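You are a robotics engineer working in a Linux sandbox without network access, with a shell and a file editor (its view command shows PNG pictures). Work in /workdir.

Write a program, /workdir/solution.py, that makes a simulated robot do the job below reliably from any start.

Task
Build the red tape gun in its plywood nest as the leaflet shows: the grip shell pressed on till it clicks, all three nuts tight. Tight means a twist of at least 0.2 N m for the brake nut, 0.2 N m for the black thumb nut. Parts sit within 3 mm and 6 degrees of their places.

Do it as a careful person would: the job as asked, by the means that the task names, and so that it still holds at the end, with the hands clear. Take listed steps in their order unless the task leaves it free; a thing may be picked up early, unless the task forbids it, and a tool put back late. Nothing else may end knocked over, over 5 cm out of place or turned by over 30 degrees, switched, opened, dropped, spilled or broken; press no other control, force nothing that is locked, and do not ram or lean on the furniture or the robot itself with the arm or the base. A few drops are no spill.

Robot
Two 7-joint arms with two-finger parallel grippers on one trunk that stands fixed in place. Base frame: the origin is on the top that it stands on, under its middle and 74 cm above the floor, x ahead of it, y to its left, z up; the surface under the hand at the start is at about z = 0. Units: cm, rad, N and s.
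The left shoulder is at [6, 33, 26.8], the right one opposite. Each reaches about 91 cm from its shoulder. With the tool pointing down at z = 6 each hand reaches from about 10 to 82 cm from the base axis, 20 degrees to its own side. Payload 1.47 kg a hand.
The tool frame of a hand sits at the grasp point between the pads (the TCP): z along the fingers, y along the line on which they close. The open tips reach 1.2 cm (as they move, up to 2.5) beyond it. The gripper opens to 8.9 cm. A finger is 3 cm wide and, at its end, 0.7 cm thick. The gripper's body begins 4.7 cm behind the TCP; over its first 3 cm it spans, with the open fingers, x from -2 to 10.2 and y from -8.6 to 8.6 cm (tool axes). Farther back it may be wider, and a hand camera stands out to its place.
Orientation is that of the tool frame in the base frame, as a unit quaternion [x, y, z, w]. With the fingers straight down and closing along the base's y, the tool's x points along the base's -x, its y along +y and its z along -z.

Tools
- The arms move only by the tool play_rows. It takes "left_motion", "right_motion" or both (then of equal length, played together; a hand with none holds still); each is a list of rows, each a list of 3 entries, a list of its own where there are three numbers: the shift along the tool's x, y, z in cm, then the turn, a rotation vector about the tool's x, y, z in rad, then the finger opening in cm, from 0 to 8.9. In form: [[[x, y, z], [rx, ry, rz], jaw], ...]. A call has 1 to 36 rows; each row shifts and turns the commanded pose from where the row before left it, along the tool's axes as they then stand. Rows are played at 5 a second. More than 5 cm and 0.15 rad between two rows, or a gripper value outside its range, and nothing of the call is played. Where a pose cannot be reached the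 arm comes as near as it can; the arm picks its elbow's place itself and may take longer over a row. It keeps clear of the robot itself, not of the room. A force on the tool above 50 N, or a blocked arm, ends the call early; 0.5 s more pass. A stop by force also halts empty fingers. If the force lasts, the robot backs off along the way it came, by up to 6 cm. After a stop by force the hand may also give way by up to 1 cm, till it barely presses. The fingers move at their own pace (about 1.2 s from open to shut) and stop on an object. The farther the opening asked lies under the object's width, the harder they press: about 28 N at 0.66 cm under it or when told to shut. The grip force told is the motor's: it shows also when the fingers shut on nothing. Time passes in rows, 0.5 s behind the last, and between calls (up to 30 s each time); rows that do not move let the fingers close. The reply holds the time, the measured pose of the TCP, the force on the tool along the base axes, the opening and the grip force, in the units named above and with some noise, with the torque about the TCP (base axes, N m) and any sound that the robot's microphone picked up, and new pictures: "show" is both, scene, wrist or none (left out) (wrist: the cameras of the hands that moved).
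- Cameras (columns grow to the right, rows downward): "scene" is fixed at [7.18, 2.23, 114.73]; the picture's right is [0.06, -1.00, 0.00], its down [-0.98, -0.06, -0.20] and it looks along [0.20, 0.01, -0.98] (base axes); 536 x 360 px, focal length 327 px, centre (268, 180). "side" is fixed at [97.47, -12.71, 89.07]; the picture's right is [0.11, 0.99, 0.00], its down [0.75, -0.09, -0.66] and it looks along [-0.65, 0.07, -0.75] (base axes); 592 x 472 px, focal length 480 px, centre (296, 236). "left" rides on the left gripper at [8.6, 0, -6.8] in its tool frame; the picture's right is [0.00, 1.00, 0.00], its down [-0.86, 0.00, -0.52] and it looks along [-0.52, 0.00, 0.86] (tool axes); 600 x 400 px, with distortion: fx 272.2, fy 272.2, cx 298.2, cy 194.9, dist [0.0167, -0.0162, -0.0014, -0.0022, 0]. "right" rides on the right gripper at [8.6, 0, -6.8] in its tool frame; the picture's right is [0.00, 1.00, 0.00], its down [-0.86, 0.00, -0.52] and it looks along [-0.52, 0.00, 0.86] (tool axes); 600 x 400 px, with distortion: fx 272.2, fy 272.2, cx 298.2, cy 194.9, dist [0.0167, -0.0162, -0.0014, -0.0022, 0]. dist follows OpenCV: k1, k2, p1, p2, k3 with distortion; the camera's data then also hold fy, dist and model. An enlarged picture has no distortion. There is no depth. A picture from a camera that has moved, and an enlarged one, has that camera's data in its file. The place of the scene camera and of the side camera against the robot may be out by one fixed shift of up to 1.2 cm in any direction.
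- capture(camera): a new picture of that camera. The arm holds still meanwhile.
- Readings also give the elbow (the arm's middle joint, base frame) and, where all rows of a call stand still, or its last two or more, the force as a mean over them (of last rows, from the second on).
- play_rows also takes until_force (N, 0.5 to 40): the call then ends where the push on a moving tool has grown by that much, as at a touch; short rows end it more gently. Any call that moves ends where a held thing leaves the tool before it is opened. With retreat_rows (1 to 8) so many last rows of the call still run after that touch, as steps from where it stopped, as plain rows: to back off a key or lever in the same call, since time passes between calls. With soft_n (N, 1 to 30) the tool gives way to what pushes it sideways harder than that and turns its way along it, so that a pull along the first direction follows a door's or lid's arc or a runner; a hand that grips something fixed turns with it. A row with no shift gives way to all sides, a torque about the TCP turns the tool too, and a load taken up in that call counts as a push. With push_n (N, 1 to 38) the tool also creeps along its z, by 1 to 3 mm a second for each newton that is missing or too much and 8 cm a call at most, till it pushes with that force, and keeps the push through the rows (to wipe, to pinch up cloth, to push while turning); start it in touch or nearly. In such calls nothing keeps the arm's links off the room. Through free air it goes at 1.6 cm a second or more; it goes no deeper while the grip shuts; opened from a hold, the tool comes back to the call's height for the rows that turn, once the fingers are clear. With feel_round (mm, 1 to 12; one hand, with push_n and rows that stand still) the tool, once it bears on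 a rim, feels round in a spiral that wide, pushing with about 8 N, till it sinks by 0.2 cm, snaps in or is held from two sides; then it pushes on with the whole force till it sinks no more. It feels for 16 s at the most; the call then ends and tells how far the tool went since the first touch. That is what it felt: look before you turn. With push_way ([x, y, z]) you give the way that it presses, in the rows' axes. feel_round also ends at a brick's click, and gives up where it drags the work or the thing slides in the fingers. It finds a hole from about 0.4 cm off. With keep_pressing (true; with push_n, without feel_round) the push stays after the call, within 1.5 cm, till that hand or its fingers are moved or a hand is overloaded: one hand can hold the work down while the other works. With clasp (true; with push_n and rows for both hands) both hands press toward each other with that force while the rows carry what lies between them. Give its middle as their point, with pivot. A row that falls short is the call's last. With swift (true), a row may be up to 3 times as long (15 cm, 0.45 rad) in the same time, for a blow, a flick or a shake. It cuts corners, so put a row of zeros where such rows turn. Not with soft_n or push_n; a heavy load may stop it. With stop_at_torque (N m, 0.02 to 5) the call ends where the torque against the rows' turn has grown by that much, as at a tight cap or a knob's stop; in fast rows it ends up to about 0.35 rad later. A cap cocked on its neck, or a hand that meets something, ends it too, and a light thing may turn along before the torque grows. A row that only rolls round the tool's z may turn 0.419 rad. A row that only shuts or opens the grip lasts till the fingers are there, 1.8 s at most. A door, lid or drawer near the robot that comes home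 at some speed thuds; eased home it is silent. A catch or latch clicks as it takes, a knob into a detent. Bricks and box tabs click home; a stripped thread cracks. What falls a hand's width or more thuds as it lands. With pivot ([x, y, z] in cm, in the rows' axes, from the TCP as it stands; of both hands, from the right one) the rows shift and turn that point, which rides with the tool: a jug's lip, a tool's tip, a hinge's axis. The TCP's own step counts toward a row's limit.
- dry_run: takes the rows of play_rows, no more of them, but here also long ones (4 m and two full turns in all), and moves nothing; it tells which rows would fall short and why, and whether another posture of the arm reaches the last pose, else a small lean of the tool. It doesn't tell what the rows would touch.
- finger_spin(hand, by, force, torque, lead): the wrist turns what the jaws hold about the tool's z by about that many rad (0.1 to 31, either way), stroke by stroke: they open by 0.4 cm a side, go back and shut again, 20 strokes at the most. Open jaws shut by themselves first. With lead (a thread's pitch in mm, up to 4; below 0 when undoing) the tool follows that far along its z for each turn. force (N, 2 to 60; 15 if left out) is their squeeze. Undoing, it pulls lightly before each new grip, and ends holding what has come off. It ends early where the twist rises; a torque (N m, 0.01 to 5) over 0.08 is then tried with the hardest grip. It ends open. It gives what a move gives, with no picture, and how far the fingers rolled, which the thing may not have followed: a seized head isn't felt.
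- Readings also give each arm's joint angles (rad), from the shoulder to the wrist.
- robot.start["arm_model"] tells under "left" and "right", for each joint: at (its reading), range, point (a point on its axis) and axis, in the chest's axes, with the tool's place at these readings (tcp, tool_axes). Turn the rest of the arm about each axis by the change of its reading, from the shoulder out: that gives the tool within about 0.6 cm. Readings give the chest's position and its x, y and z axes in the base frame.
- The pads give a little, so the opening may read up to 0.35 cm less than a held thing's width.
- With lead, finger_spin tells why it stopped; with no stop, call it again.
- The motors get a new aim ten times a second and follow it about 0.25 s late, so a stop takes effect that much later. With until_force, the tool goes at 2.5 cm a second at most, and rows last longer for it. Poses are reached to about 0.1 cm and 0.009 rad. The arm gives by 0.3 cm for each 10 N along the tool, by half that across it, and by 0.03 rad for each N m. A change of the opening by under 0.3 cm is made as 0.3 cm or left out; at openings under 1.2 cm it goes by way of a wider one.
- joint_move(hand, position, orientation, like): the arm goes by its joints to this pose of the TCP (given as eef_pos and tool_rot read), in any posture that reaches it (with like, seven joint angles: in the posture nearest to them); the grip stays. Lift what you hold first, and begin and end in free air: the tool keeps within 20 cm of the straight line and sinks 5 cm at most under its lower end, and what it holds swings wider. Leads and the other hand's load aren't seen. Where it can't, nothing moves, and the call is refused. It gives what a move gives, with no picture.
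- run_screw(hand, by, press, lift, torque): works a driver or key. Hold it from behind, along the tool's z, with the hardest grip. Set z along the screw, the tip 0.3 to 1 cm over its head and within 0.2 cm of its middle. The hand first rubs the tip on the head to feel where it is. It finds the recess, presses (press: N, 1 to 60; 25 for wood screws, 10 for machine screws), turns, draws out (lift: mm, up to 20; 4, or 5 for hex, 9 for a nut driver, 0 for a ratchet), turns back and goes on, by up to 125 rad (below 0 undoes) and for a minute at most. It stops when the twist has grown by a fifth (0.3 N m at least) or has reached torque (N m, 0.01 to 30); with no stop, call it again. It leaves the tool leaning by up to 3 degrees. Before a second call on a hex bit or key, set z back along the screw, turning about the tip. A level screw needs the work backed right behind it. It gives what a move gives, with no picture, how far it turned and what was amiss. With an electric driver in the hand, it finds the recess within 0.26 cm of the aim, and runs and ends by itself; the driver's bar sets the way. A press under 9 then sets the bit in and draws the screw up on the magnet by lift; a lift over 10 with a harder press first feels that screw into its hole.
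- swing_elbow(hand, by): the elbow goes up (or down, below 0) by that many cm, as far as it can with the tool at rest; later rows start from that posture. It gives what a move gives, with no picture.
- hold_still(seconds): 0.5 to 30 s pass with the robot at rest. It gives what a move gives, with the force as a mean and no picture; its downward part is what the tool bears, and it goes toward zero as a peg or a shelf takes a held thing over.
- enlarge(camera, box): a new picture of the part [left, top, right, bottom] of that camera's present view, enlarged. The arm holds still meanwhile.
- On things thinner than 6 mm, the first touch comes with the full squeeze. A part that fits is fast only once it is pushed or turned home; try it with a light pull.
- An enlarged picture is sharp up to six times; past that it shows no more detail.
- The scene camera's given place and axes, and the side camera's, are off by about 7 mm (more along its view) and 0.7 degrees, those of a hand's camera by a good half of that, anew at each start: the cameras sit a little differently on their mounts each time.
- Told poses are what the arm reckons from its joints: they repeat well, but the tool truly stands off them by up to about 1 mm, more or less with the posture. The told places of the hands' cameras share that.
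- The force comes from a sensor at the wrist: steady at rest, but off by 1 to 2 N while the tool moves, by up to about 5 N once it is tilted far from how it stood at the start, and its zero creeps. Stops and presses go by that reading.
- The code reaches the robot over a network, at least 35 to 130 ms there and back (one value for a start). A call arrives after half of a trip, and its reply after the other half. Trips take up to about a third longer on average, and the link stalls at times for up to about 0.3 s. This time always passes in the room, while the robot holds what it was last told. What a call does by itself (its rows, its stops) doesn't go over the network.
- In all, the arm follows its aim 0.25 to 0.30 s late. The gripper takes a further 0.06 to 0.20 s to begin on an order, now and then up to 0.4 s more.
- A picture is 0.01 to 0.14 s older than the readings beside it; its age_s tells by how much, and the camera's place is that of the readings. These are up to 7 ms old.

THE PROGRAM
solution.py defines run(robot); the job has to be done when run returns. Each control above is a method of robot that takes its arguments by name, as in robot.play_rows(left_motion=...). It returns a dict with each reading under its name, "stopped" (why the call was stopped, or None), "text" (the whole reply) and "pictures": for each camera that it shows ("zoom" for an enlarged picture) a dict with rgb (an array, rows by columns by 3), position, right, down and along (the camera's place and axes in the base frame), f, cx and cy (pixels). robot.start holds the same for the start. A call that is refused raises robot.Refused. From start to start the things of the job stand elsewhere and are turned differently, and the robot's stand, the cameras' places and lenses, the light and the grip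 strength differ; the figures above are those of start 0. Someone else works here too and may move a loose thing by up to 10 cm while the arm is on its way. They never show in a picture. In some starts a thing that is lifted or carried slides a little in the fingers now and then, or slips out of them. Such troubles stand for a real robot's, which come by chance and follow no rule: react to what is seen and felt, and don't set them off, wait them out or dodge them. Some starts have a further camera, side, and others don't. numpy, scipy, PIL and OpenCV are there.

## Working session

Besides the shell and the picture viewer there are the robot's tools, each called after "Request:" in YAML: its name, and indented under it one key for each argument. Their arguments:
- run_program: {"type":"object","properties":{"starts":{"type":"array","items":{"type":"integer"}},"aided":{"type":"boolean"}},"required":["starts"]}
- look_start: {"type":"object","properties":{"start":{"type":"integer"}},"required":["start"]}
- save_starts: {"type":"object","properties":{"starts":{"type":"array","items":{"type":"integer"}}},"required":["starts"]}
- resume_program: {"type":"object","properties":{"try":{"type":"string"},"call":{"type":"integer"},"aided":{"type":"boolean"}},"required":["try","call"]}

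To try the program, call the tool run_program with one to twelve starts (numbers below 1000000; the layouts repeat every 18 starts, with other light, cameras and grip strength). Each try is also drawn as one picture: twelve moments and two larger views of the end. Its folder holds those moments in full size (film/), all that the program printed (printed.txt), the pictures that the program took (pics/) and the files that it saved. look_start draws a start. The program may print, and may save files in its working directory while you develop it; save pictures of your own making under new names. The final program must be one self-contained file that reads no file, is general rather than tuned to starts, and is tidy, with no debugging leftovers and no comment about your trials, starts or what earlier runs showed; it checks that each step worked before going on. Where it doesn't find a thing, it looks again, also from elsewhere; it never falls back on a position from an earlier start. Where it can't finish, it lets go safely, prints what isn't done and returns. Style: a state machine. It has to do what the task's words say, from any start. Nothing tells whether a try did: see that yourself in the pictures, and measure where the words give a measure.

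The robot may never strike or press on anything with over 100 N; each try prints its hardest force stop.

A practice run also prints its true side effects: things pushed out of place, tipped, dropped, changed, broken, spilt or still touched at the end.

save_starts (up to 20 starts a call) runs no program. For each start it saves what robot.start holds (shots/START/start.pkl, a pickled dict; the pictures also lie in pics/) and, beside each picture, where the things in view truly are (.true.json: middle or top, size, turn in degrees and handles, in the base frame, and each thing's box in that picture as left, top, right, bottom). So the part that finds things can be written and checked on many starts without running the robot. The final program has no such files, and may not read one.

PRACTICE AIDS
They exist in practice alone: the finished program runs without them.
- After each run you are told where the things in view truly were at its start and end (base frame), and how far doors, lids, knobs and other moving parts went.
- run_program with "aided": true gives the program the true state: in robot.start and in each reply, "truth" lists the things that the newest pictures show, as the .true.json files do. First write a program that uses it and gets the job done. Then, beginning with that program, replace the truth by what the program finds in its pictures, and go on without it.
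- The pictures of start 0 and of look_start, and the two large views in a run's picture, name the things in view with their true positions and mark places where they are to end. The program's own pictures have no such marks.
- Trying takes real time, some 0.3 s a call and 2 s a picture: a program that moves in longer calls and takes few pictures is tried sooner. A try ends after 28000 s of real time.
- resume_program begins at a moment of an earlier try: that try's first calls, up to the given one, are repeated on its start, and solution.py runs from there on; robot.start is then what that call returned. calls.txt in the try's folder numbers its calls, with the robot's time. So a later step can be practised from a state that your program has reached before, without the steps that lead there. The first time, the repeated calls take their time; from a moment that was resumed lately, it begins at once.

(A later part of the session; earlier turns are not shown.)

```bash
cd /workdir && cat dev/src/40_arm.py dev/src/50_bench.py
```

```text
# ---------------------------------------------------------------- the arms

OPEN = 8.9
CAMERA_MOUNT = shift(8.66, 0.0, -6.77) @ turn(y=-0.5436) @ turn(z=math.pi / 2)
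ROWS_PER_CALL = 36
WIND_OFFSET = 0.25


class Trouble(Exception):
    """Something did not go as planned; the text says what."""


def fingertip(opening):
    """How far the tips reach beyond the TCP."""
    return float(np.interp(opening, (0.0, 2.6, 3.6, 5.0, 7.0, OPEN), (2.5, 2.52, 2.46, 2.31, 1.89, 1.23)))


@functools.lru_cache(maxsize=None)
def gripper(opening, with_camera=True):
    """The gripper at this opening, in the tool's axes."""
    tip, half, shape = fingertip(opening), opening / 2, Shape()
    finger = ((1.5, 0.0, 0.7, 4.0, 0.0), (0.9, 0.7, 1.25, 4.0, 0.85), (1.5, 0.1, 1.5, 5.2, 3.8),
              (1.1, 0.5, 4.15, 10.0, 5.2))
    for side, (wide, inner, outer, back, front) in itertools.product((-1, 1), finger):
        outline = rectangle(-wide, wide, *sorted((side * (half + inner), side * (half + outer))))
        shape.block(outline, tip - back, tip - front)
    shape.block(rectangle(-2.4, 2.4, -5.0, 5.0), -8.0, -4.4)
    if with_camera:
        shape.block(rectangle(2.0, 11.5, -2.3, 2.3), -12.0, -5.6).block(rectangle(-5.6, 4.0, -5.0, 5.0), -17.0, -7.8)
    return Kind("gripper", shape)


def pointing_down(position, toward):
    """The tool pose with the fingers straight down and the camera on the side of the heading toward."""
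    return shift(*position) @ turn(z=toward) @ turn(x=math.pi)


class Arm:
    """One arm with its gripper and its camera."""

    def __init__(self, robot, hand):
        self.robot, self.hand = robot, hand
        self.side = 1 if hand == "left" else -1
        self.shoulder = np.array([6.0, 33.0 * self.side])
        self.lens = robot.start["pictures"][hand]
        self.mount = CAMERA_MOUNT
        self.calibrated = False
        self.jaw = OPEN
        self.load, self.hold = None, None
        self.read(robot.start)

    def read(self, reply):
        rotation = Rotation.from_quat(reply[f"{self.hand}_tool_rot"]).as_matrix()
        self.tool = pose(rotation, reply[f"{self.hand}_eef_pos"])
        self.width = reply[f"{self.hand}_gripper_width"]
        self.force = np.array(reply[f"{self.hand}_force"])
        self.wrist_joint = reply[f"{self.hand}_joint angles"][6]
        if self.load:
            self.load.where = self.tool @ self.hold
        return reply

    def polar(self, tool):
        """A pose as radius and bearing from the shoulder, height, and the angle of the last joint."""
        x, y = tool[:2, 3] - self.shoulder
        bearing = math.atan2(y, x)
        wind = wrap(self.side * (heading(tool) - bearing) + WIND_OFFSET)
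        return np.array([math.hypot(x, y), bearing, tool[2, 3], wind])

    def arc(self, target, height, inside=None):
        """Waypoints up to height, round the shoulder (by way of the radius inside) and down to target."""
        start, end = self.polar(self.tool), self.polar(target)
        start[3] = self.wrist_joint + wrap(start[3] - self.wrist_joint)
        start[2], end[2] = max(start[2], height), max(end[2], height)
        tilts = [turn(z=-heading(tool)) @ pose(tool[:3, :3]) for tool in (self.tool, target)]
        count = math.ceil(max(1.0, abs(end[1] - start[1]) / 0.3, abs(end[3] - start[3]) / 0.8, 5 * bool(inside)))
        waypoints = []
        for share in np.linspace(0, 1, count + 1):
            radius, bearing, z, wind = start + share * (end - start)
            if inside and 0 < share < 1:
                radius = inside
            position = self.shoulder + radius * np.array([math.cos(bearing), math.sin(bearing)])
            yaw = bearing + self.side * (wind - WIND_OFFSET)
            waypoints.append(shift(*position, z) @ turn(z=yaw) @ blend(*tilts, share))
        return waypoints + [target]

    def rows(self, poses):
        return [[place(inverse(a), b[:3, 3]).tolist(), rotation_between(a, b).tolist(), self.jaw]
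                for a, b in zip([self.tool] + poses, poses)]

    def reaches(self, waypoints):
        try:
            reply = self.robot.dry_run(**{f"{self.hand}_motion": self.rows(waypoints)})
        except self.robot.Refused:
            return False
        return not any("fall short" in key for key in reply)

    def play(self, rows, **options):
        return self.read(self.robot.play_rows(**{f"{self.hand}_motion": rows}, show="none", **options))

    def follow(self, waypoints, step=4.0, **options):
        """Move through the waypoints by at most step a row; gives why the move ended early, if it did."""
        poses = in_steps([self.tool] + waypoints, step, 0.14)
        rows = self.rows(poses + poses[-1:])
        for first in range(0, len(rows), ROWS_PER_CALL):
            stopped = self.play(rows[first:first + ROWS_PER_CALL], **options)["stopped"]
            if stopped:
                return stopped
        return None

    def set_jaw(self, opening):
        self.jaw = float(np.clip(opening, 0.0, OPEN))
        self.play(self.rows([self.tool] * 2))

    def picture(self, points):
        """An enlarged picture that takes in the points."""
        local = place(inverse(self.tool @ self.mount), points)
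        pixels = [self.lens["cx"], self.lens["cy"]] + self.lens["f"] * local[:, :2] / np.maximum(local[:, 2:], 1.0)
        size = np.array(self.lens["rgb"].shape[1::-1], float)
        low, high = np.clip(pixels.min(0), 0, size), np.clip(pixels.max(0), 0, size)
        half = size / 2 * np.clip(((high - low) / size).max(), 1 / 6, 0.999)
        middle = np.clip((low + high) / 2, half, size - half)
        box = np.r_[middle - half, middle + half]
        return self.robot.enlarge(camera=self.hand, box=box.tolist())["pictures"]["zoom"]


# ---------------------------------------------------------------- the bench: known things, and moves among them

CRUISE_HEIGHT, HIGH_HEIGHT = 18.0, 36.0
FOREARM_RADIUS = 5.5


def robot_stand():
    """The camera pole and the feet of the arms."""
    pole = Kind("pole", Shape(1.0).block(ring((0, 0), 5.3), 0.0, 6.0).block(ring((0, 0), 2.3, 8), 6.0, 60.0))
    foot = Kind("arm foot", Shape(1.0).block(ring((0, 0), 6.4), 0.0, 30.0))
    return [Thing(pole, pose()), Thing(foot, shift(6.0, 33.0)), Thing(foot, shift(6.0, -33.0))]


class Bench:
    def __init__(self, robot):
        self.arms = [Arm(robot, hand) for hand in ("left", "right")]
        self.stand = robot_stand()
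        self.things = list(self.stand)
        self.working = None

    def clearance(self, mover, skip=()):
        """No more than the least gap between a thing and the others."""
        least, back = math.inf, inverse(mover.where)
        for thing in self.things:
            apart = np.linalg.norm(thing.centre - mover.centre) - thing.kind.radius - mover.kind.radius
            if thing not in skip and apart < 2.0:
                relative, own, other = back @ thing.where, mover.kind.shape, thing.kind.shape
                least = min(least, own.gap(place(relative, other.skin)).min(),
                            other.gap(place(inverse(relative), own.corners)).min())
        return least

    def room(self, arm, tool, opening, skip=()):
        """The least gap between the things and the hand or the forearm, with the tool at this pose."""
        inward = unit(np.r_[arm.shoulder - tool[:2, 3], 0.0])
        wrist = place(tool, (0.0, 0.0, -24.0))
        joints = np.array([place(tool, (0.0, 0.0, -19.0))] + [wrist + span * inward for span in (0, 7, 14)])
        forearm = min((thing.kind.shape.gap(place(inverse(thing.where), joints)).min()
                       for thing in self.things if thing not in self.stand), default=math.inf)
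        hand = Thing(gripper(round(opening, 1)), tool)
        return min(forearm - FOREARM_RADIUS, self.clearance(hand, (arm.load, *skip)))

    def is_free(self, arm, waypoints):
        for tool in in_steps(waypoints, 3.0, 0.3):
            if self.room(arm, tool, arm.jaw) < 1.0:
                return False
            if arm.load and self.clearance(Thing(arm.load.kind, tool @ arm.hold), (arm.load,)) < 0.8:
                return False
        return True

    def route(self, arm, target, then=()):
        """Waypoints to target that keep clear of everything and from where the poses then are in reach."""
        for height, inside in ((CRUISE_HEIGHT, None), (CRUISE_HEIGHT, 30.0), (CRUISE_HEIGHT, 42.0),
                               (HIGH_HEIGHT, None)):
            waypoints = arm.arc(target, height, inside)
            if self.is_free(arm, waypoints[:-1]) and arm.reaches(waypoints + list(then)):
                return waypoints
        return None

    def travel(self, arm, target):
        """Go to target if there is a way."""
        self.call_on(arm)
        waypoints = self.route(arm, target)
        if waypoints is None:
            return False
        stopped = arm.follow(waypoints, step=3.0 if arm.load else 4.5)
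        if stopped:
            raise Trouble(f"the {arm.hand} arm was stopped on its way: {stopped}")
        return True

    def park(self, arm):
        """Take an arm high up and out to its own side."""
        for radius, bearing in ((32.0, 1.2), (40.0, 0.9), (32.0, 0.6)):
            bearing *= arm.side
            position = arm.shoulder + radius * np.array([math.cos(bearing), math.sin(bearing)])
            waypoints = self.route(arm, pointing_down((*position, HIGH_HEIGHT), bearing - 1.6 * arm.side))
            if waypoints and not arm.follow(waypoints, step=4.5):
                return
        raise Trouble(f"the {arm.hand} arm found no way to its rest")

    def call_on(self, arm):
        """Make room for an arm to work."""
        if self.working is not arm:
            self.park(next(other for other in self.arms if other is not arm))
            self.working = arm

    def by_nearness(self, *points):
        """The arms, the one first that has the points in easier reach."""
        def effort(arm):
            radii = [np.linalg.norm(point[:2] - arm.shoulder) for point in points]
            return max(max(radius - 45.0, 2 * (30.0 - radius)) for radius in radii) - 6.0 * (arm is self.working)
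        return sorted(self.arms, key=effort)

    def view(self, arm, points):
        """A view of the points from where the arm is."""
        hand = Thing(gripper(round(arm.width, 1), with_camera=False), arm.tool)
        return View(arm.picture(points), arm.tool @ arm.mount, hand, self.things)

    def look(self, arm, points, height, toward, subject=None):
        """A view of the points from about the heading toward, with the TCP height above them, or None."""
        middle, options = points.mean(0), []
        others = [thing for thing in self.things if thing is not subject and thing.kind.radius > 12.0]
        for slant, aside in itertools.product((0.38, 0.55, 0.7), np.arange(-6, 6) * FULL_TURN / 12):
            way = np.array([math.cos(toward + aside), math.sin(toward + aside), 0.0])
            offset = (height - arm.mount[2, 3]) * math.tan(slant) - arm.mount[0, 3]
            tool = pointing_down(middle + height * UP + offset * way, toward + aside)
            radius, _, _, wind = arm.polar(tool)
            hidden = 1.0 - in_sight(np.vstack([points, middle]) + 2.5 * UP, place(tool, arm.mount[:3, 3]), others).mean()
            if 14.0 < radius < 76.0 and abs(wind) < 2.9:
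                cost = abs(aside) + 2 * slant + 3 * hidden + max(0.0, 24.0 - radius, radius - 66.0) / 5
                options.append((cost, tool))
        options = (tool for _, tool in sorted(options, key=lambda option: option[0])
                   if self.room(arm, tool, arm.jaw) > 1.5)
        for tool in itertools.islice(options, 5):
            if self.travel(arm, tool):
                return self.view(arm, points)
        return None
```

```bash
cd /workdir && cat dev/mains/survey.py dev/lib.py dev/logger.py dev/sv.py dev/t_big.py dev/t_parts.py dev/t_sum.py dev/build.py dev/mont.py dev/pio.py; ls; ls runs; head -60 all_truth.txt
```

```text
import pickle, time
def patch(lo, hi, z=0.0):
    return at_height(rectangle(lo[0], hi[0], lo[1], hi[1]), z)

def dump(name, views):
    out=[dict(rgb=v.raw['rgb'],f=v.raw['f'],cx=v.raw['cx'],cy=v.raw['cy'],camera=v.camera,tool=v.hand.where,hand=v.who) for v in views if v]
    pickle.dump(out,open(name+'.pkl','wb'))

_init=View.__init__
def _new(self,picture,*a):
    _init(self,picture,*a); self.raw=picture
View.__init__=_new
_view=Bench.view
def _v(self,arm,points):
    v=_view(self,arm,points); v.who=arm.hand; return v
Bench.view=_v

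def run(robot):
    robot=Logged(robot); b=Bench(robot)
    T={t['name']:t for t in robot.start['truth']}
    a=b.arms[0]
    for arm in b.arms: arm.follow([shift(-3,0,HIGH_HEIGHT-arm.tool[2,3])@arm.tool])
    v=b.look(a,patch((15,-32),(50,52)),42,math.pi); dump('lookout',[v])
    res=[]
    for seed in colour_seeds(FRAME,[v],((0,-70),(70,70)),4):
        s,w=best_pose(FRAME,shift(-5.5,-1.5),[v],seed,4,0.5)
        if w is not None: res.append(fit(FRAME,w,[v],[1,1,.02,.002,.002,.05],(.5,.3,.2,.12)))
    where,s=max(res,key=lambda r:r[1]); yaw=heading(where); print('frame',place(where,(5,6.8,0)).round(1),s)
    where=shift(*where[:2,3])@turn(z=yaw)
    frame=Thing(FRAME,where); b.things.append(frame)
    for arm in b.arms:
        views=[]; t0=time.process_time()
        for toward,h in ((math.pi,24),(math.pi/2,17),(0,24),(-math.pi/2,17)):
            v=b.look(arm,frame.corners,h,toward,frame)
            if v: views.append(v)
        dump('calib_'+arm.hand,views)
        if len(views)<2: print(arm.hand,'no calib'); continue
        def locate(x,i):
            views[i].camera=views[i].hand.where@CAMERA_MOUNT@twist(x[6:]); return frame.where@twist(x[:6])
        x,score=adjust(views,FRAME.shape,locate,[1,1,.03,.003,.003,.05,.5,.5,.5,.012,.012,.012],(.4,.3,.2,.12,.08,.05,.03,.03))
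        frame.where=frame.where@twist(x[:6]); arm.mount=CAMERA_MOUNT@twist(x[6:])
        print(arm.hand,len(views),x.round(3),round(score,2),round(time.process_time()-t0,1))
    fc=frame.centre
    lf=Thing(Kind('lf',Shape(1.0).block(rectangle(-9.65,9.65,-21,21),0,26.5)),shift(fc[0]+25.5,fc[1]+6.5)@turn(z=yaw))
    pickle.dump(frame.where,open('frame.pkl','wb'))
    views=[]
    cells=[(dy,x,t) for dy in (-32,0,32) for x,t in ((8,0),(32,math.pi),(56,math.pi))]
    cells+=[(dy,x,t) for dy in (32,0,-32) for x,t in ((56,-math.copysign(2.0,-dy-1)),(32,0),(8,math.copysign(1.0,-dy-1)))]
    jobs=[]; b.working,keep=None,b.working
    for n,(dy,x,t) in enumerate(cells):
        pts=patch((x-13,fc[1]+dy-17),(x+13,fc[1]+dy+17))
        arms=b.by_nearness(pts.mean(0)+[12,0,0]*np.array(x<20))
        jobs.append((arms[0] is not keep,n,pts,t,arms))
    b.working=keep; got=[]
    for _,n,pts,t,arms in sorted(jobs,key=lambda j:j[:2]):
        for arm in arms:
            v=b.look(arm,pts,32,t)
            if v: got.append((n,v)); break
        else: print('no view',n)
    views=[v for n,v in sorted(got,key=lambda g:g[0])]
    dump('survey',views)
    print('t',robot.hold_still(seconds=0.5)['t'],'cpu',time.process_time())
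import sys,glob; sys.path.insert(0,'/workdir/dev')
for _f in sorted(glob.glob('/workdir/dev/src/*.py')): exec(compile(open(_f).read(),_f,'exec'))
from pio import *
from mont import mont
def toolpose(r,h): return pose(Rotation.from_quat(r[h+'_tool_rot']).as_matrix(),r[h+'_eef_pos'])
def canvas(view,up=1):
    im=np.clip(255*(view.rgb/255)**0.75,0,255).astype(np.uint8)[:,:,::-1].copy()
    return cv2.resize(im,None,fx=up,fy=up) if up!=1 else im
def draw(view,shape,where,up=1,im=None,col=(0,255,0)):
    if im is None: im=canvas(view,up)
    _,px,_,_=view.visible_edges(shape,where)
    for u,v in (px+0.5)*up-0.5: cv2.circle(im,(int(round(u*16)),int(round(v*16))),12,col,-1,cv2.LINE_AA,4)
    return im

import pickle as _pk
class Logged:
    """dev only: records every call and reply"""
    def __init__(s,robot):
        s._r=robot; s.start=robot.start; s.Refused=robot.Refused; s._f=open('log.pkl','wb'); s._n=0
        s._dump('start',{},robot.start)
    def _dump(s,name,k,r):
        q={a:b for a,b in r.items() if a!='pictures'}
        q['pictures']={c:{a:b for a,b in p.items() if a!='rgb'} for c,p in r.get('pictures',{}).items()}
        _pk.dump((name,k,q),s._f); s._f.flush()
    def __getattr__(s,name):
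        fn=getattr(s._r,name)
        def call(**k):
            try: r=fn(**k)
            except s.Refused as e:
                s._dump(name,k,{'refused':str(e)}); raise
            s._dump(name,k,r); return r
        return call
exec(open('/workdir/dev/lib.py').read())
import pickle
def views(run,name='survey',things=None):
    things=[] if things is None else things
    out=[]
    for d in pickle.load(open(f'{run}/{name}.pkl','rb')):
        v=View(d,d['camera'],Thing(gripper(8.9,False),d['tool']),things); v.who=d['hand']; out.append(v)
    return out
import json,glob,time
RUNS={0:'runs/011_start0',6:'runs/011_start6',**{s:f'runs/012_start{s}' for s in (3,5,7,8,9,10,13,14,16)}}
def truth(s):
    T={}
    for f in glob.glob(f'/workdir/shots/{s}/**/*.true.json',recursive=True):
        d=json.load(open(f))
        for t in (d if isinstance(d,list) else d.get('things',d)): T[(t['name'],str(t['centre']))]=t
    return list(T.values())
def survey(s,things=None):
    cal=pickle.load(open(f'{RUNS[s]}/cal.pkl','rb')); V=views(RUNS[s],'survey',things)
    for v in V: v.camera=v.hand.where@cal[v.who]
    return V,cal['frame']
exec(open('/workdir/dev/sv.py').read())
np.set_printoptions(suppress=True,linewidth=200)
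ims=[];B={}
for s in RUNS:
    things=robot_stand(); V,fr=survey(s,things); things+=[Thing(FRAME,fr),Thing(NEST,fr)]
    fc=place(fr,(5,6.8,0)); T={t['name']:t for t in truth(s)}
    t0=time.time(); res=[]
    LO=views(RUNS[s],'lookout',things)[0]; LO.camera=LO.hand.where@pickle.load(open(RUNS[s]+'/cal.pkl','rb'))['left']
    for seed in [fc+[25,dy,0] for dy in(-12,0,12)]:
        near=V
        sc,w=best_pose(LEAFLET,LEAFLET.resting(math.pi/2),near,seed,8,0.7,np.arange(-.3,.31,.04))
        w,s2=fit(LEAFLET,w,near,[1,1,.05,.01,.01,.05],(.8,.5,.3,.2,.1)); res.append((s2,sc,w,seed))
    res.sort(key=lambda r:-r[0]); w=res[0][2]; things.append(Thing(LEAFLET,w))
    print(s,'leaflet',[(round(r[0],2),round(r[1],2),r[3][:2].round(0)) for r in res],things[-1].centre.round(1),round(heading(w),3),T.get('tape gun leaflet',{}).get('centre'),round(time.time()-t0,1))
    t0=time.time(); res=[]
    for seed in seeds_for(BOARD,V,((-5,fc[1]-50),(70,fc[1]+50)),1.0,3):
        near=[v for v in V if v.contains(v.project(seed),-50)]
        sc,w=best_pose(BOARD,BOARD.resting(),near,seed,5,0.7)
        w,s2=fit(BOARD,w,near,STANDING,(.6,.4,.2,.1,.07)); res.append((s2,sc,w,seed))
    res.sort(key=lambda r:-r[0]); w=res[0][2]; things.append(Thing(BOARD,w))
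    print(s,'board',[(round(r[0],2),round(r[1],2),r[3][:2].round(0)) for r in res],things[-1].centre.round(1),round(heading(w),3),T.get('peg board',{}).get('centre'),round(time.time()-t0,1))
    B[s]=[things[-2].where,things[-1].where]
    if s in(6,9):
        for v in (V[3],V[5],V[8],V[9],V[11],V[15]):
            im=draw(v,LEAFLET.shape,things[-2].where); im=draw(v,BOARD.shape,w,im=im); im[v.unexplained(1.4)==0,0]=200; ims.append(im)
pickle.dump(B,open('dev/big.pkl','wb')); mont(ims,4,'pics/m.png',1,0.75)
exec(open('/workdir/dev/t_stats.py').read().split("if __name__")[0])
import sys
B=pickle.load(open('dev/big.pkl','rb'))
ORDER=[PLATE,ROLL,HUB,WIPER,PAD,WASHER,BRAKE_NUT,THUMB_NUT,THUMB_NUT,SHELL,SLEEVE,SLEEVE,ROLLER,GUIDE,SPRING]
NAME={v:k for k,v in K.items()}
nv=int(sys.argv[1])
for s in map(int,sys.argv[2:]):
    things=robot_stand(); V,fr=survey(s,things); V=V[:nv]; b=B[s][1]
    if abs(heading(b))>2: b=b@turn(z=math.pi)
    board=Thing(BOARD,b); nest=Thing(NEST,fr); things+=[Thing(FRAME,fr),nest,Thing(LEAFLET,B[s][0]),board]
    fc=place(fr,(5,6.8,0)); T=truth(s); area=((-6,fc[1]-49),(70,fc[1]+49))
    for k in ORDER:
        t0=time.time(); res=[]
        seeds=([place(b,(-8.3,y,0)) for y in(6,-5.75)] if k in(PAD,WASHER) else [])+seeds_for(k,V,area,8)
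        def floors(seed):
            out={0.0}
            for th,top in((board,BOARD_TOP),(nest,NEST_TOP)):
                g=th.kind.shape.gap(place(inverse(th.where),[seed+0.5*UP]))[0]
                if g<2.0: out.add(top)
            return sorted(out|{k.perch})
        for lying in (0,1):
            for i,seed in enumerate(seeds[:3 if lying else 8]):
                rests=[k.resting(t,f) for f in floors(seed) for t in (k.tilts if lying else (0,))]
                sc,w=find_at(k,V,seed,rests)
                if w is not None and min(th.kind.shape.gap(place(inverse(th.where),[place(w,k.middle)]))[0] for th in things)>0: res.append((sc,colour_share(k,w,V),w,i,lying))
            if res and max(r[0] for r in res)>0.33: break
        res.sort(key=lambda r:-r[0])
        def ok(w): return min([np.linalg.norm(place(w,k.middle)-t['centre']) for t in T if t['name']==NAME[k]]+[99])<1.0
        if res: things.append(Thing(k,res[0][2]))
        if res and k is PLATE: things.append(Thing(PLATE_REST,shift(z=-1.2)@res[0][2]))
        good=[r for r in res if ok(r[2])]; bad=[r for r in res if not ok(r[2])]
        f=lambda r:f'{r[0]:.2f}/c{r[1]:.2f}/#{r[3]}{"L"*r[4]}'
        print(s,f'{k.name:16s}','OK ' if res and ok(res[0][2]) else 'BAD',[f(r) for r in good[:1]],'false',[f(r)+str(r[2][:2,3].round(0)) for r in bad[:1]],round(time.time()-t0,1),flush=True)
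import re,collections
R=collections.defaultdict(list)
for l in open('/tmp/c.txt'):
    m=re.match(r"(\d+) (.{16}) (OK |BAD) \[(.*?)\] false \[(.*)\] ([\d.]+)",l)
    if not m or m[3]=='BAD': print(l.rstrip())
    if m: R[m[2]].append((m[4].strip("'"),m[5].strip("'").split('[')[0],float(m[6])))
for k,v in R.items(): print(k,'true',sorted(x[0] for x in v if x[0])[:2],'minc',min([x[0].split('/')[1] for x in v if x[0]]+['z']),'worst seed',max([x[0].split('/')[2] for x in v if x[0]]+['']),'false',sorted(x[1] for x in v)[-2:],'t',round(sum(x[2] for x in v)/len(v),1))
import sys,glob,os
src=''.join(open(f).read() for f in sorted(glob.glob('/workdir/dev/src/*.py')))
if len(sys.argv)>1:
    src+=open('/workdir/dev/logger.py').read()+'\n'+open(f'/workdir/dev/mains/{sys.argv[1]}.py').read()
compile(src,'solution.py','exec')
open('/workdir/solution.py','w').write(src); print(len(src.splitlines()),'lines')
import sys,cv2,numpy as np
def mont(files,cols,out,gain=1.0,scale=1.0,label=True):
    ims=[]
    for f in files:
        im=cv2.imread(f) if isinstance(f,str) else f
        im=cv2.resize(im,(int(600*scale),int(400*scale)),interpolation=cv2.INTER_AREA)
        if gain!=1: im=(255*(im/255.)**(1/gain)).astype(np.uint8)
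        if label and isinstance(f,str): cv2.putText(im,f.split('/')[-1][:-4],(3,14),0,0.5,(0,255,255),1)
        ims.append(im)
    while len(ims)%cols: ims.append(ims[0]*0)
    cv2.imwrite(out,np.vstack([np.hstack(ims[i:i+cols]) for i in range(0,len(ims),cols)]))
if __name__=='__main__':
    mont(sys.argv[5:],int(sys.argv[2]),sys.argv[1],float(sys.argv[3]),float(sys.argv[4]))
import json,cv2,numpy as np
def load(path):
    d=json.load(open(path+'.json')); d['rgb']=cv2.imread(path+'.png')[:,:,::-1].copy()
    for k in('position','right','down','along'): d[k]=np.array(d[k],float)
    return d
def rect(p,z,x0,x1,y0,y1,s):
    # rows: x descending, cols: y descending
    xs=np.arange(x1,x0,-1/s); ys=np.arange(y1,y0,-1/s)
    X=np.stack(np.broadcast_arrays(xs[:,None],ys[None,:],z),-1)-p['position']
    a=X@p['along']; u=p['cx']+p['f']*(X@p['right'])/a; v=p['cy']+p['f']*(X@p['down'])/a
    return cv2.remap(p['rgb'],u.astype(np.float32),v.astype(np.float32),cv2.INTER_CUBIC)
import pickle,glob,os
def log(run):
    out=[]
    with open(f'{run}/log.pkl','rb') as f:
        while True:
            try: out.append(pickle.load(f))
            except EOFError: break
    return out
def zooms(run):
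    """(picture, last readings, hand) of each enlarge call"""
    files=sorted(glob.glob(f'{run}/pics/*_zoom.png'),key=lambda f:int(os.path.basename(f).split('_')[0])); out=[]; last=None; i=0
    for name,k,r in log(run):
        if 'left_eef_pos' in r: last=r
        if name=='enlarge' and 'refused' not in r:
            p=dict(r['pictures']['zoom']); p['file']=files[i]; p['rgb']=cv2.imread(files[i])[:,:,::-1].copy(); i+=1
            out.append((p,last,k['camera']))
    return out
all_truth.txt
dev
pics
runs
shots
show.py
solution.py
start0
002_start0
003_start0
004_start0
005_start0
006_start0
007_start0
008_start0
009_start9
010_start0
010_start6
011_start0
011_start6
012_start10
012_start13
012_start14
012_start16
012_start3
012_start5
012_start7
012_start8
012_start9
== start 0 [37.61, 10.93, 30.31] [40.96, -21.55, 30.67] [0.0, 0.01, 26.8] ['scene', 'right', 'left', 'side']
   black thumb nut [15.7, -45.7, 0.8] [2.6, 2.6, 1.5] -65.0 0 {}
   black thumb nut [37.2, -55.4, 0.8] [2.6, 2.6, 1.5] -158.0 0 {}
   blue tape roll [25.2, -52.4, 2.4] [9.3, 9.3, 4.8] -86.0 0 {}
   brake nut [51.0, -50.6, 0.8] [2.6, 2.6, 1.5] -79.0 0 {}
   brake pad [27.5, 23.0, 2.0] [3.6, 3.6, 0.4] -90.0 0 {}
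   brake spring [12.7, -10.4, 0.6] [1.4, 1.4, 1.2] 148.0 0 {}
   brass washer [27.5, 11.2, 2.0] [2.2, 2.2, 0.4] -90.0 0 {}
   grip shell [27.6, -35.7, 0.9] [11.6, 3.4, 1.8] -155.0 0 {}
   peg board [35.8, 17.0, 1.2] [19.0, 23.5, 2.4] -90.0 0 {}
   rubber roller [47.8, -19.3, 2.5] [2.8, 2.8, 5.0] -171.0 0 {}
   side plate [42.0, -35.4, 1.4] [12.0, 7.2, 0.3] -105.0 0 {}
   spacer sleeve [22.2, -1.5, 2.6] [1.3, 1.3, 5.2] -153.0 0 {}
   spacer sleeve [39.5, 29.0, 2.6] [1.3, 1.3, 5.2] 145.0 0 {}
   tape guide [22.2, -7.6, 2.5] [3.6, 3.7, 5.0] 26.0 0 {}
   tape hub [18.5, -22.3, 2.0] [8.6, 8.6, 4.0] 118.0 0 {}
   tape wiper [63.6, 25.7, 2.5] [6.4, 2.8, 5.0] 176.0 0 {}
== start 1 [35.88, 15.71, 32.24] [43.49, -15.74, 26.26] [-0.0, 0.0, 26.81] ['scene', 'right', 'left', 'side']
   black thumb nut [21.9, -34.6, 0.8] [2.6, 2.6, 1.5] -35.0 0 {}
   black thumb nut [47.8, -21.5, 0.8] [2.6, 2.6, 1.5] -60.0 0 {}
   blue tape roll [11.6, -50.3, 2.4] [9.3, 9.3, 4.8] -98.0 0 {}
   brake nut [22.9, -26.6, 0.8] [2.6, 2.6, 1.5] -147.0 0 {}
   brake pad [16.6, 18.2, 2.0] [3.6, 3.6, 0.4] -91.0 0 {}
   brake spring [43.3, 1.4, 0.6] [1.4, 1.4, 1.2] -105.0 0 {}
   brass washer [16.4, 6.4, 2.0] [2.2, 2.2, 0.4] -91.0 0 {}
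   grip shell [33.1, -58.0, 0.9] [11.6, 3.4, 1.8] -81.0 0 {}
   rubber roller [24.8, 2.8, 3.5] [2.8, 2.8, 5.0] -81.0 0 {}
   side plate [44.2, -43.8, 1.4] [12.0, 7.2, 0.3] -96.0 0 {}
   spacer sleeve [39.9, 24.6, 2.6] [1.3, 1.3, 5.2] 43.0 0 {}
   spacer sleeve [41.9, 19.3, 2.6] [1.3, 1.3, 5.2] 94.0 0 {}
   tape guide [30.7, 15.3, 3.5] [3.6, 3.7, 5.0] 130.0 0 {}
   tape gun leaflet [62.3, -11.8, 13.3] [42.0, 19.3, 26.5] -90.0 0 {}
   tape hub [27.0, -44.6, 2.0] [8.6, 8.6, 4.0] 173.0 0 {}
   tape wiper [47.5, 12.1, 2.5] [6.4, 2.8, 5.0] -175.0 0 {}
== start 2 [40.22, 48.5, 33.75] [46.28, 0.52, 29.69] [0.02, 0.01, 26.8] ['scene', 'right', 'left', 'side']
   black thumb nut [23.8, -11.8, 0.8] [2.6, 2.6, 1.5] -27.0 0 {}
   black thumb nut [58.9, -25.3, 0.8] [2.6, 2.6, 1.5] 21.0 0 {}
   blue tape roll [22.6, -35.1, 2.4] [9.3, 9.3, 4.8] -84.0 0 {}
   brake nut [58.6, -20.0, 0.8] [2.6, 2.6, 1.5] -5.0 0 {}
   brake pad [28.7, 36.9, 2.0] [3.6, 3.6, 0.4] -91.0 0 {}
   brake spring [37.2, 30.1, 1.6] [1.4, 1.4, 1.2] 155.0 0 {}
   brass washer [28.4, 25.1, 2.0] [2.2, 2.2, 0.4] -91.0 0 {}
   grip shell [38.2, -40.8, 0.9] [11.6, 3.4, 1.8] 10.0 0 {}
   rubber roller [21.3, 17.5, 2.5] [2.8, 2.8, 5.0] -70.0 0 {}
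   side plate [40.6, -22.9, 1.4] [12.0, 7.2, 0.3] -67.0 0 {}
   spacer sleeve [16.1, 21.8, 2.6] [1.3, 1.3, 5.2] -119.0 0 {}
   spacer sleeve [31.6, 26.6, 3.6] [1.3, 1.3, 5.2] 12.0 0 {}
   tape guide [48.9, 44.9, 2.5] [3.6, 3.7, 5.0] -17.0 0 {}
   tape gun leaflet [60.2, 11.6, 13.3] [42.0, 19.3, 26.5] -90.0 0 {}
   tape hub [24.0, -20.4, 2.0] [8.6, 8.6, 4.0] -94.0 0 {}
   tape wiper [36.4, 21.4, 3.5] [6.4, 2.8, 5.0] 169.0 0 {}
== start 3 [37.83, 10.32, 31.07] [37.9, -26.55, 32.28] [-0.02, -0.01, 26.82] ['scene', 'right', 'left', 'side']
   black thumb nut [41.3, -51.4, 0.8] [2.6, 2.6, 1.5] -97.0 0 {}
   black thumb nut [55.2, -41.9, 0.8] [2.6, 2.6, 1.5] -166.0 0 {}
   blue tape roll [13.4, -49.8, 2.4] [9.3, 9.3, 4.8] -42.0 0 {}
   brake nut [37.8, -36.7, 0.8] [2.6, 2.6, 1.5] -111.0 0 {}
   brake pad [28.2, 15.8, 2.0] [3.6, 3.6, 0.4] -89.0 0 {}
   brake spring [33.5, 12.6, 1.6] [1.4, 1.4, 1.2] -98.0 0 {}
   brass washer [28.5, 4.0, 2.0] [2.2, 2.2, 0.4] -89.0 0 {}
   grip shell [55.4, -54.6, 0.9] [11.6, 3.4, 1.8] 127.0 0 {}
```

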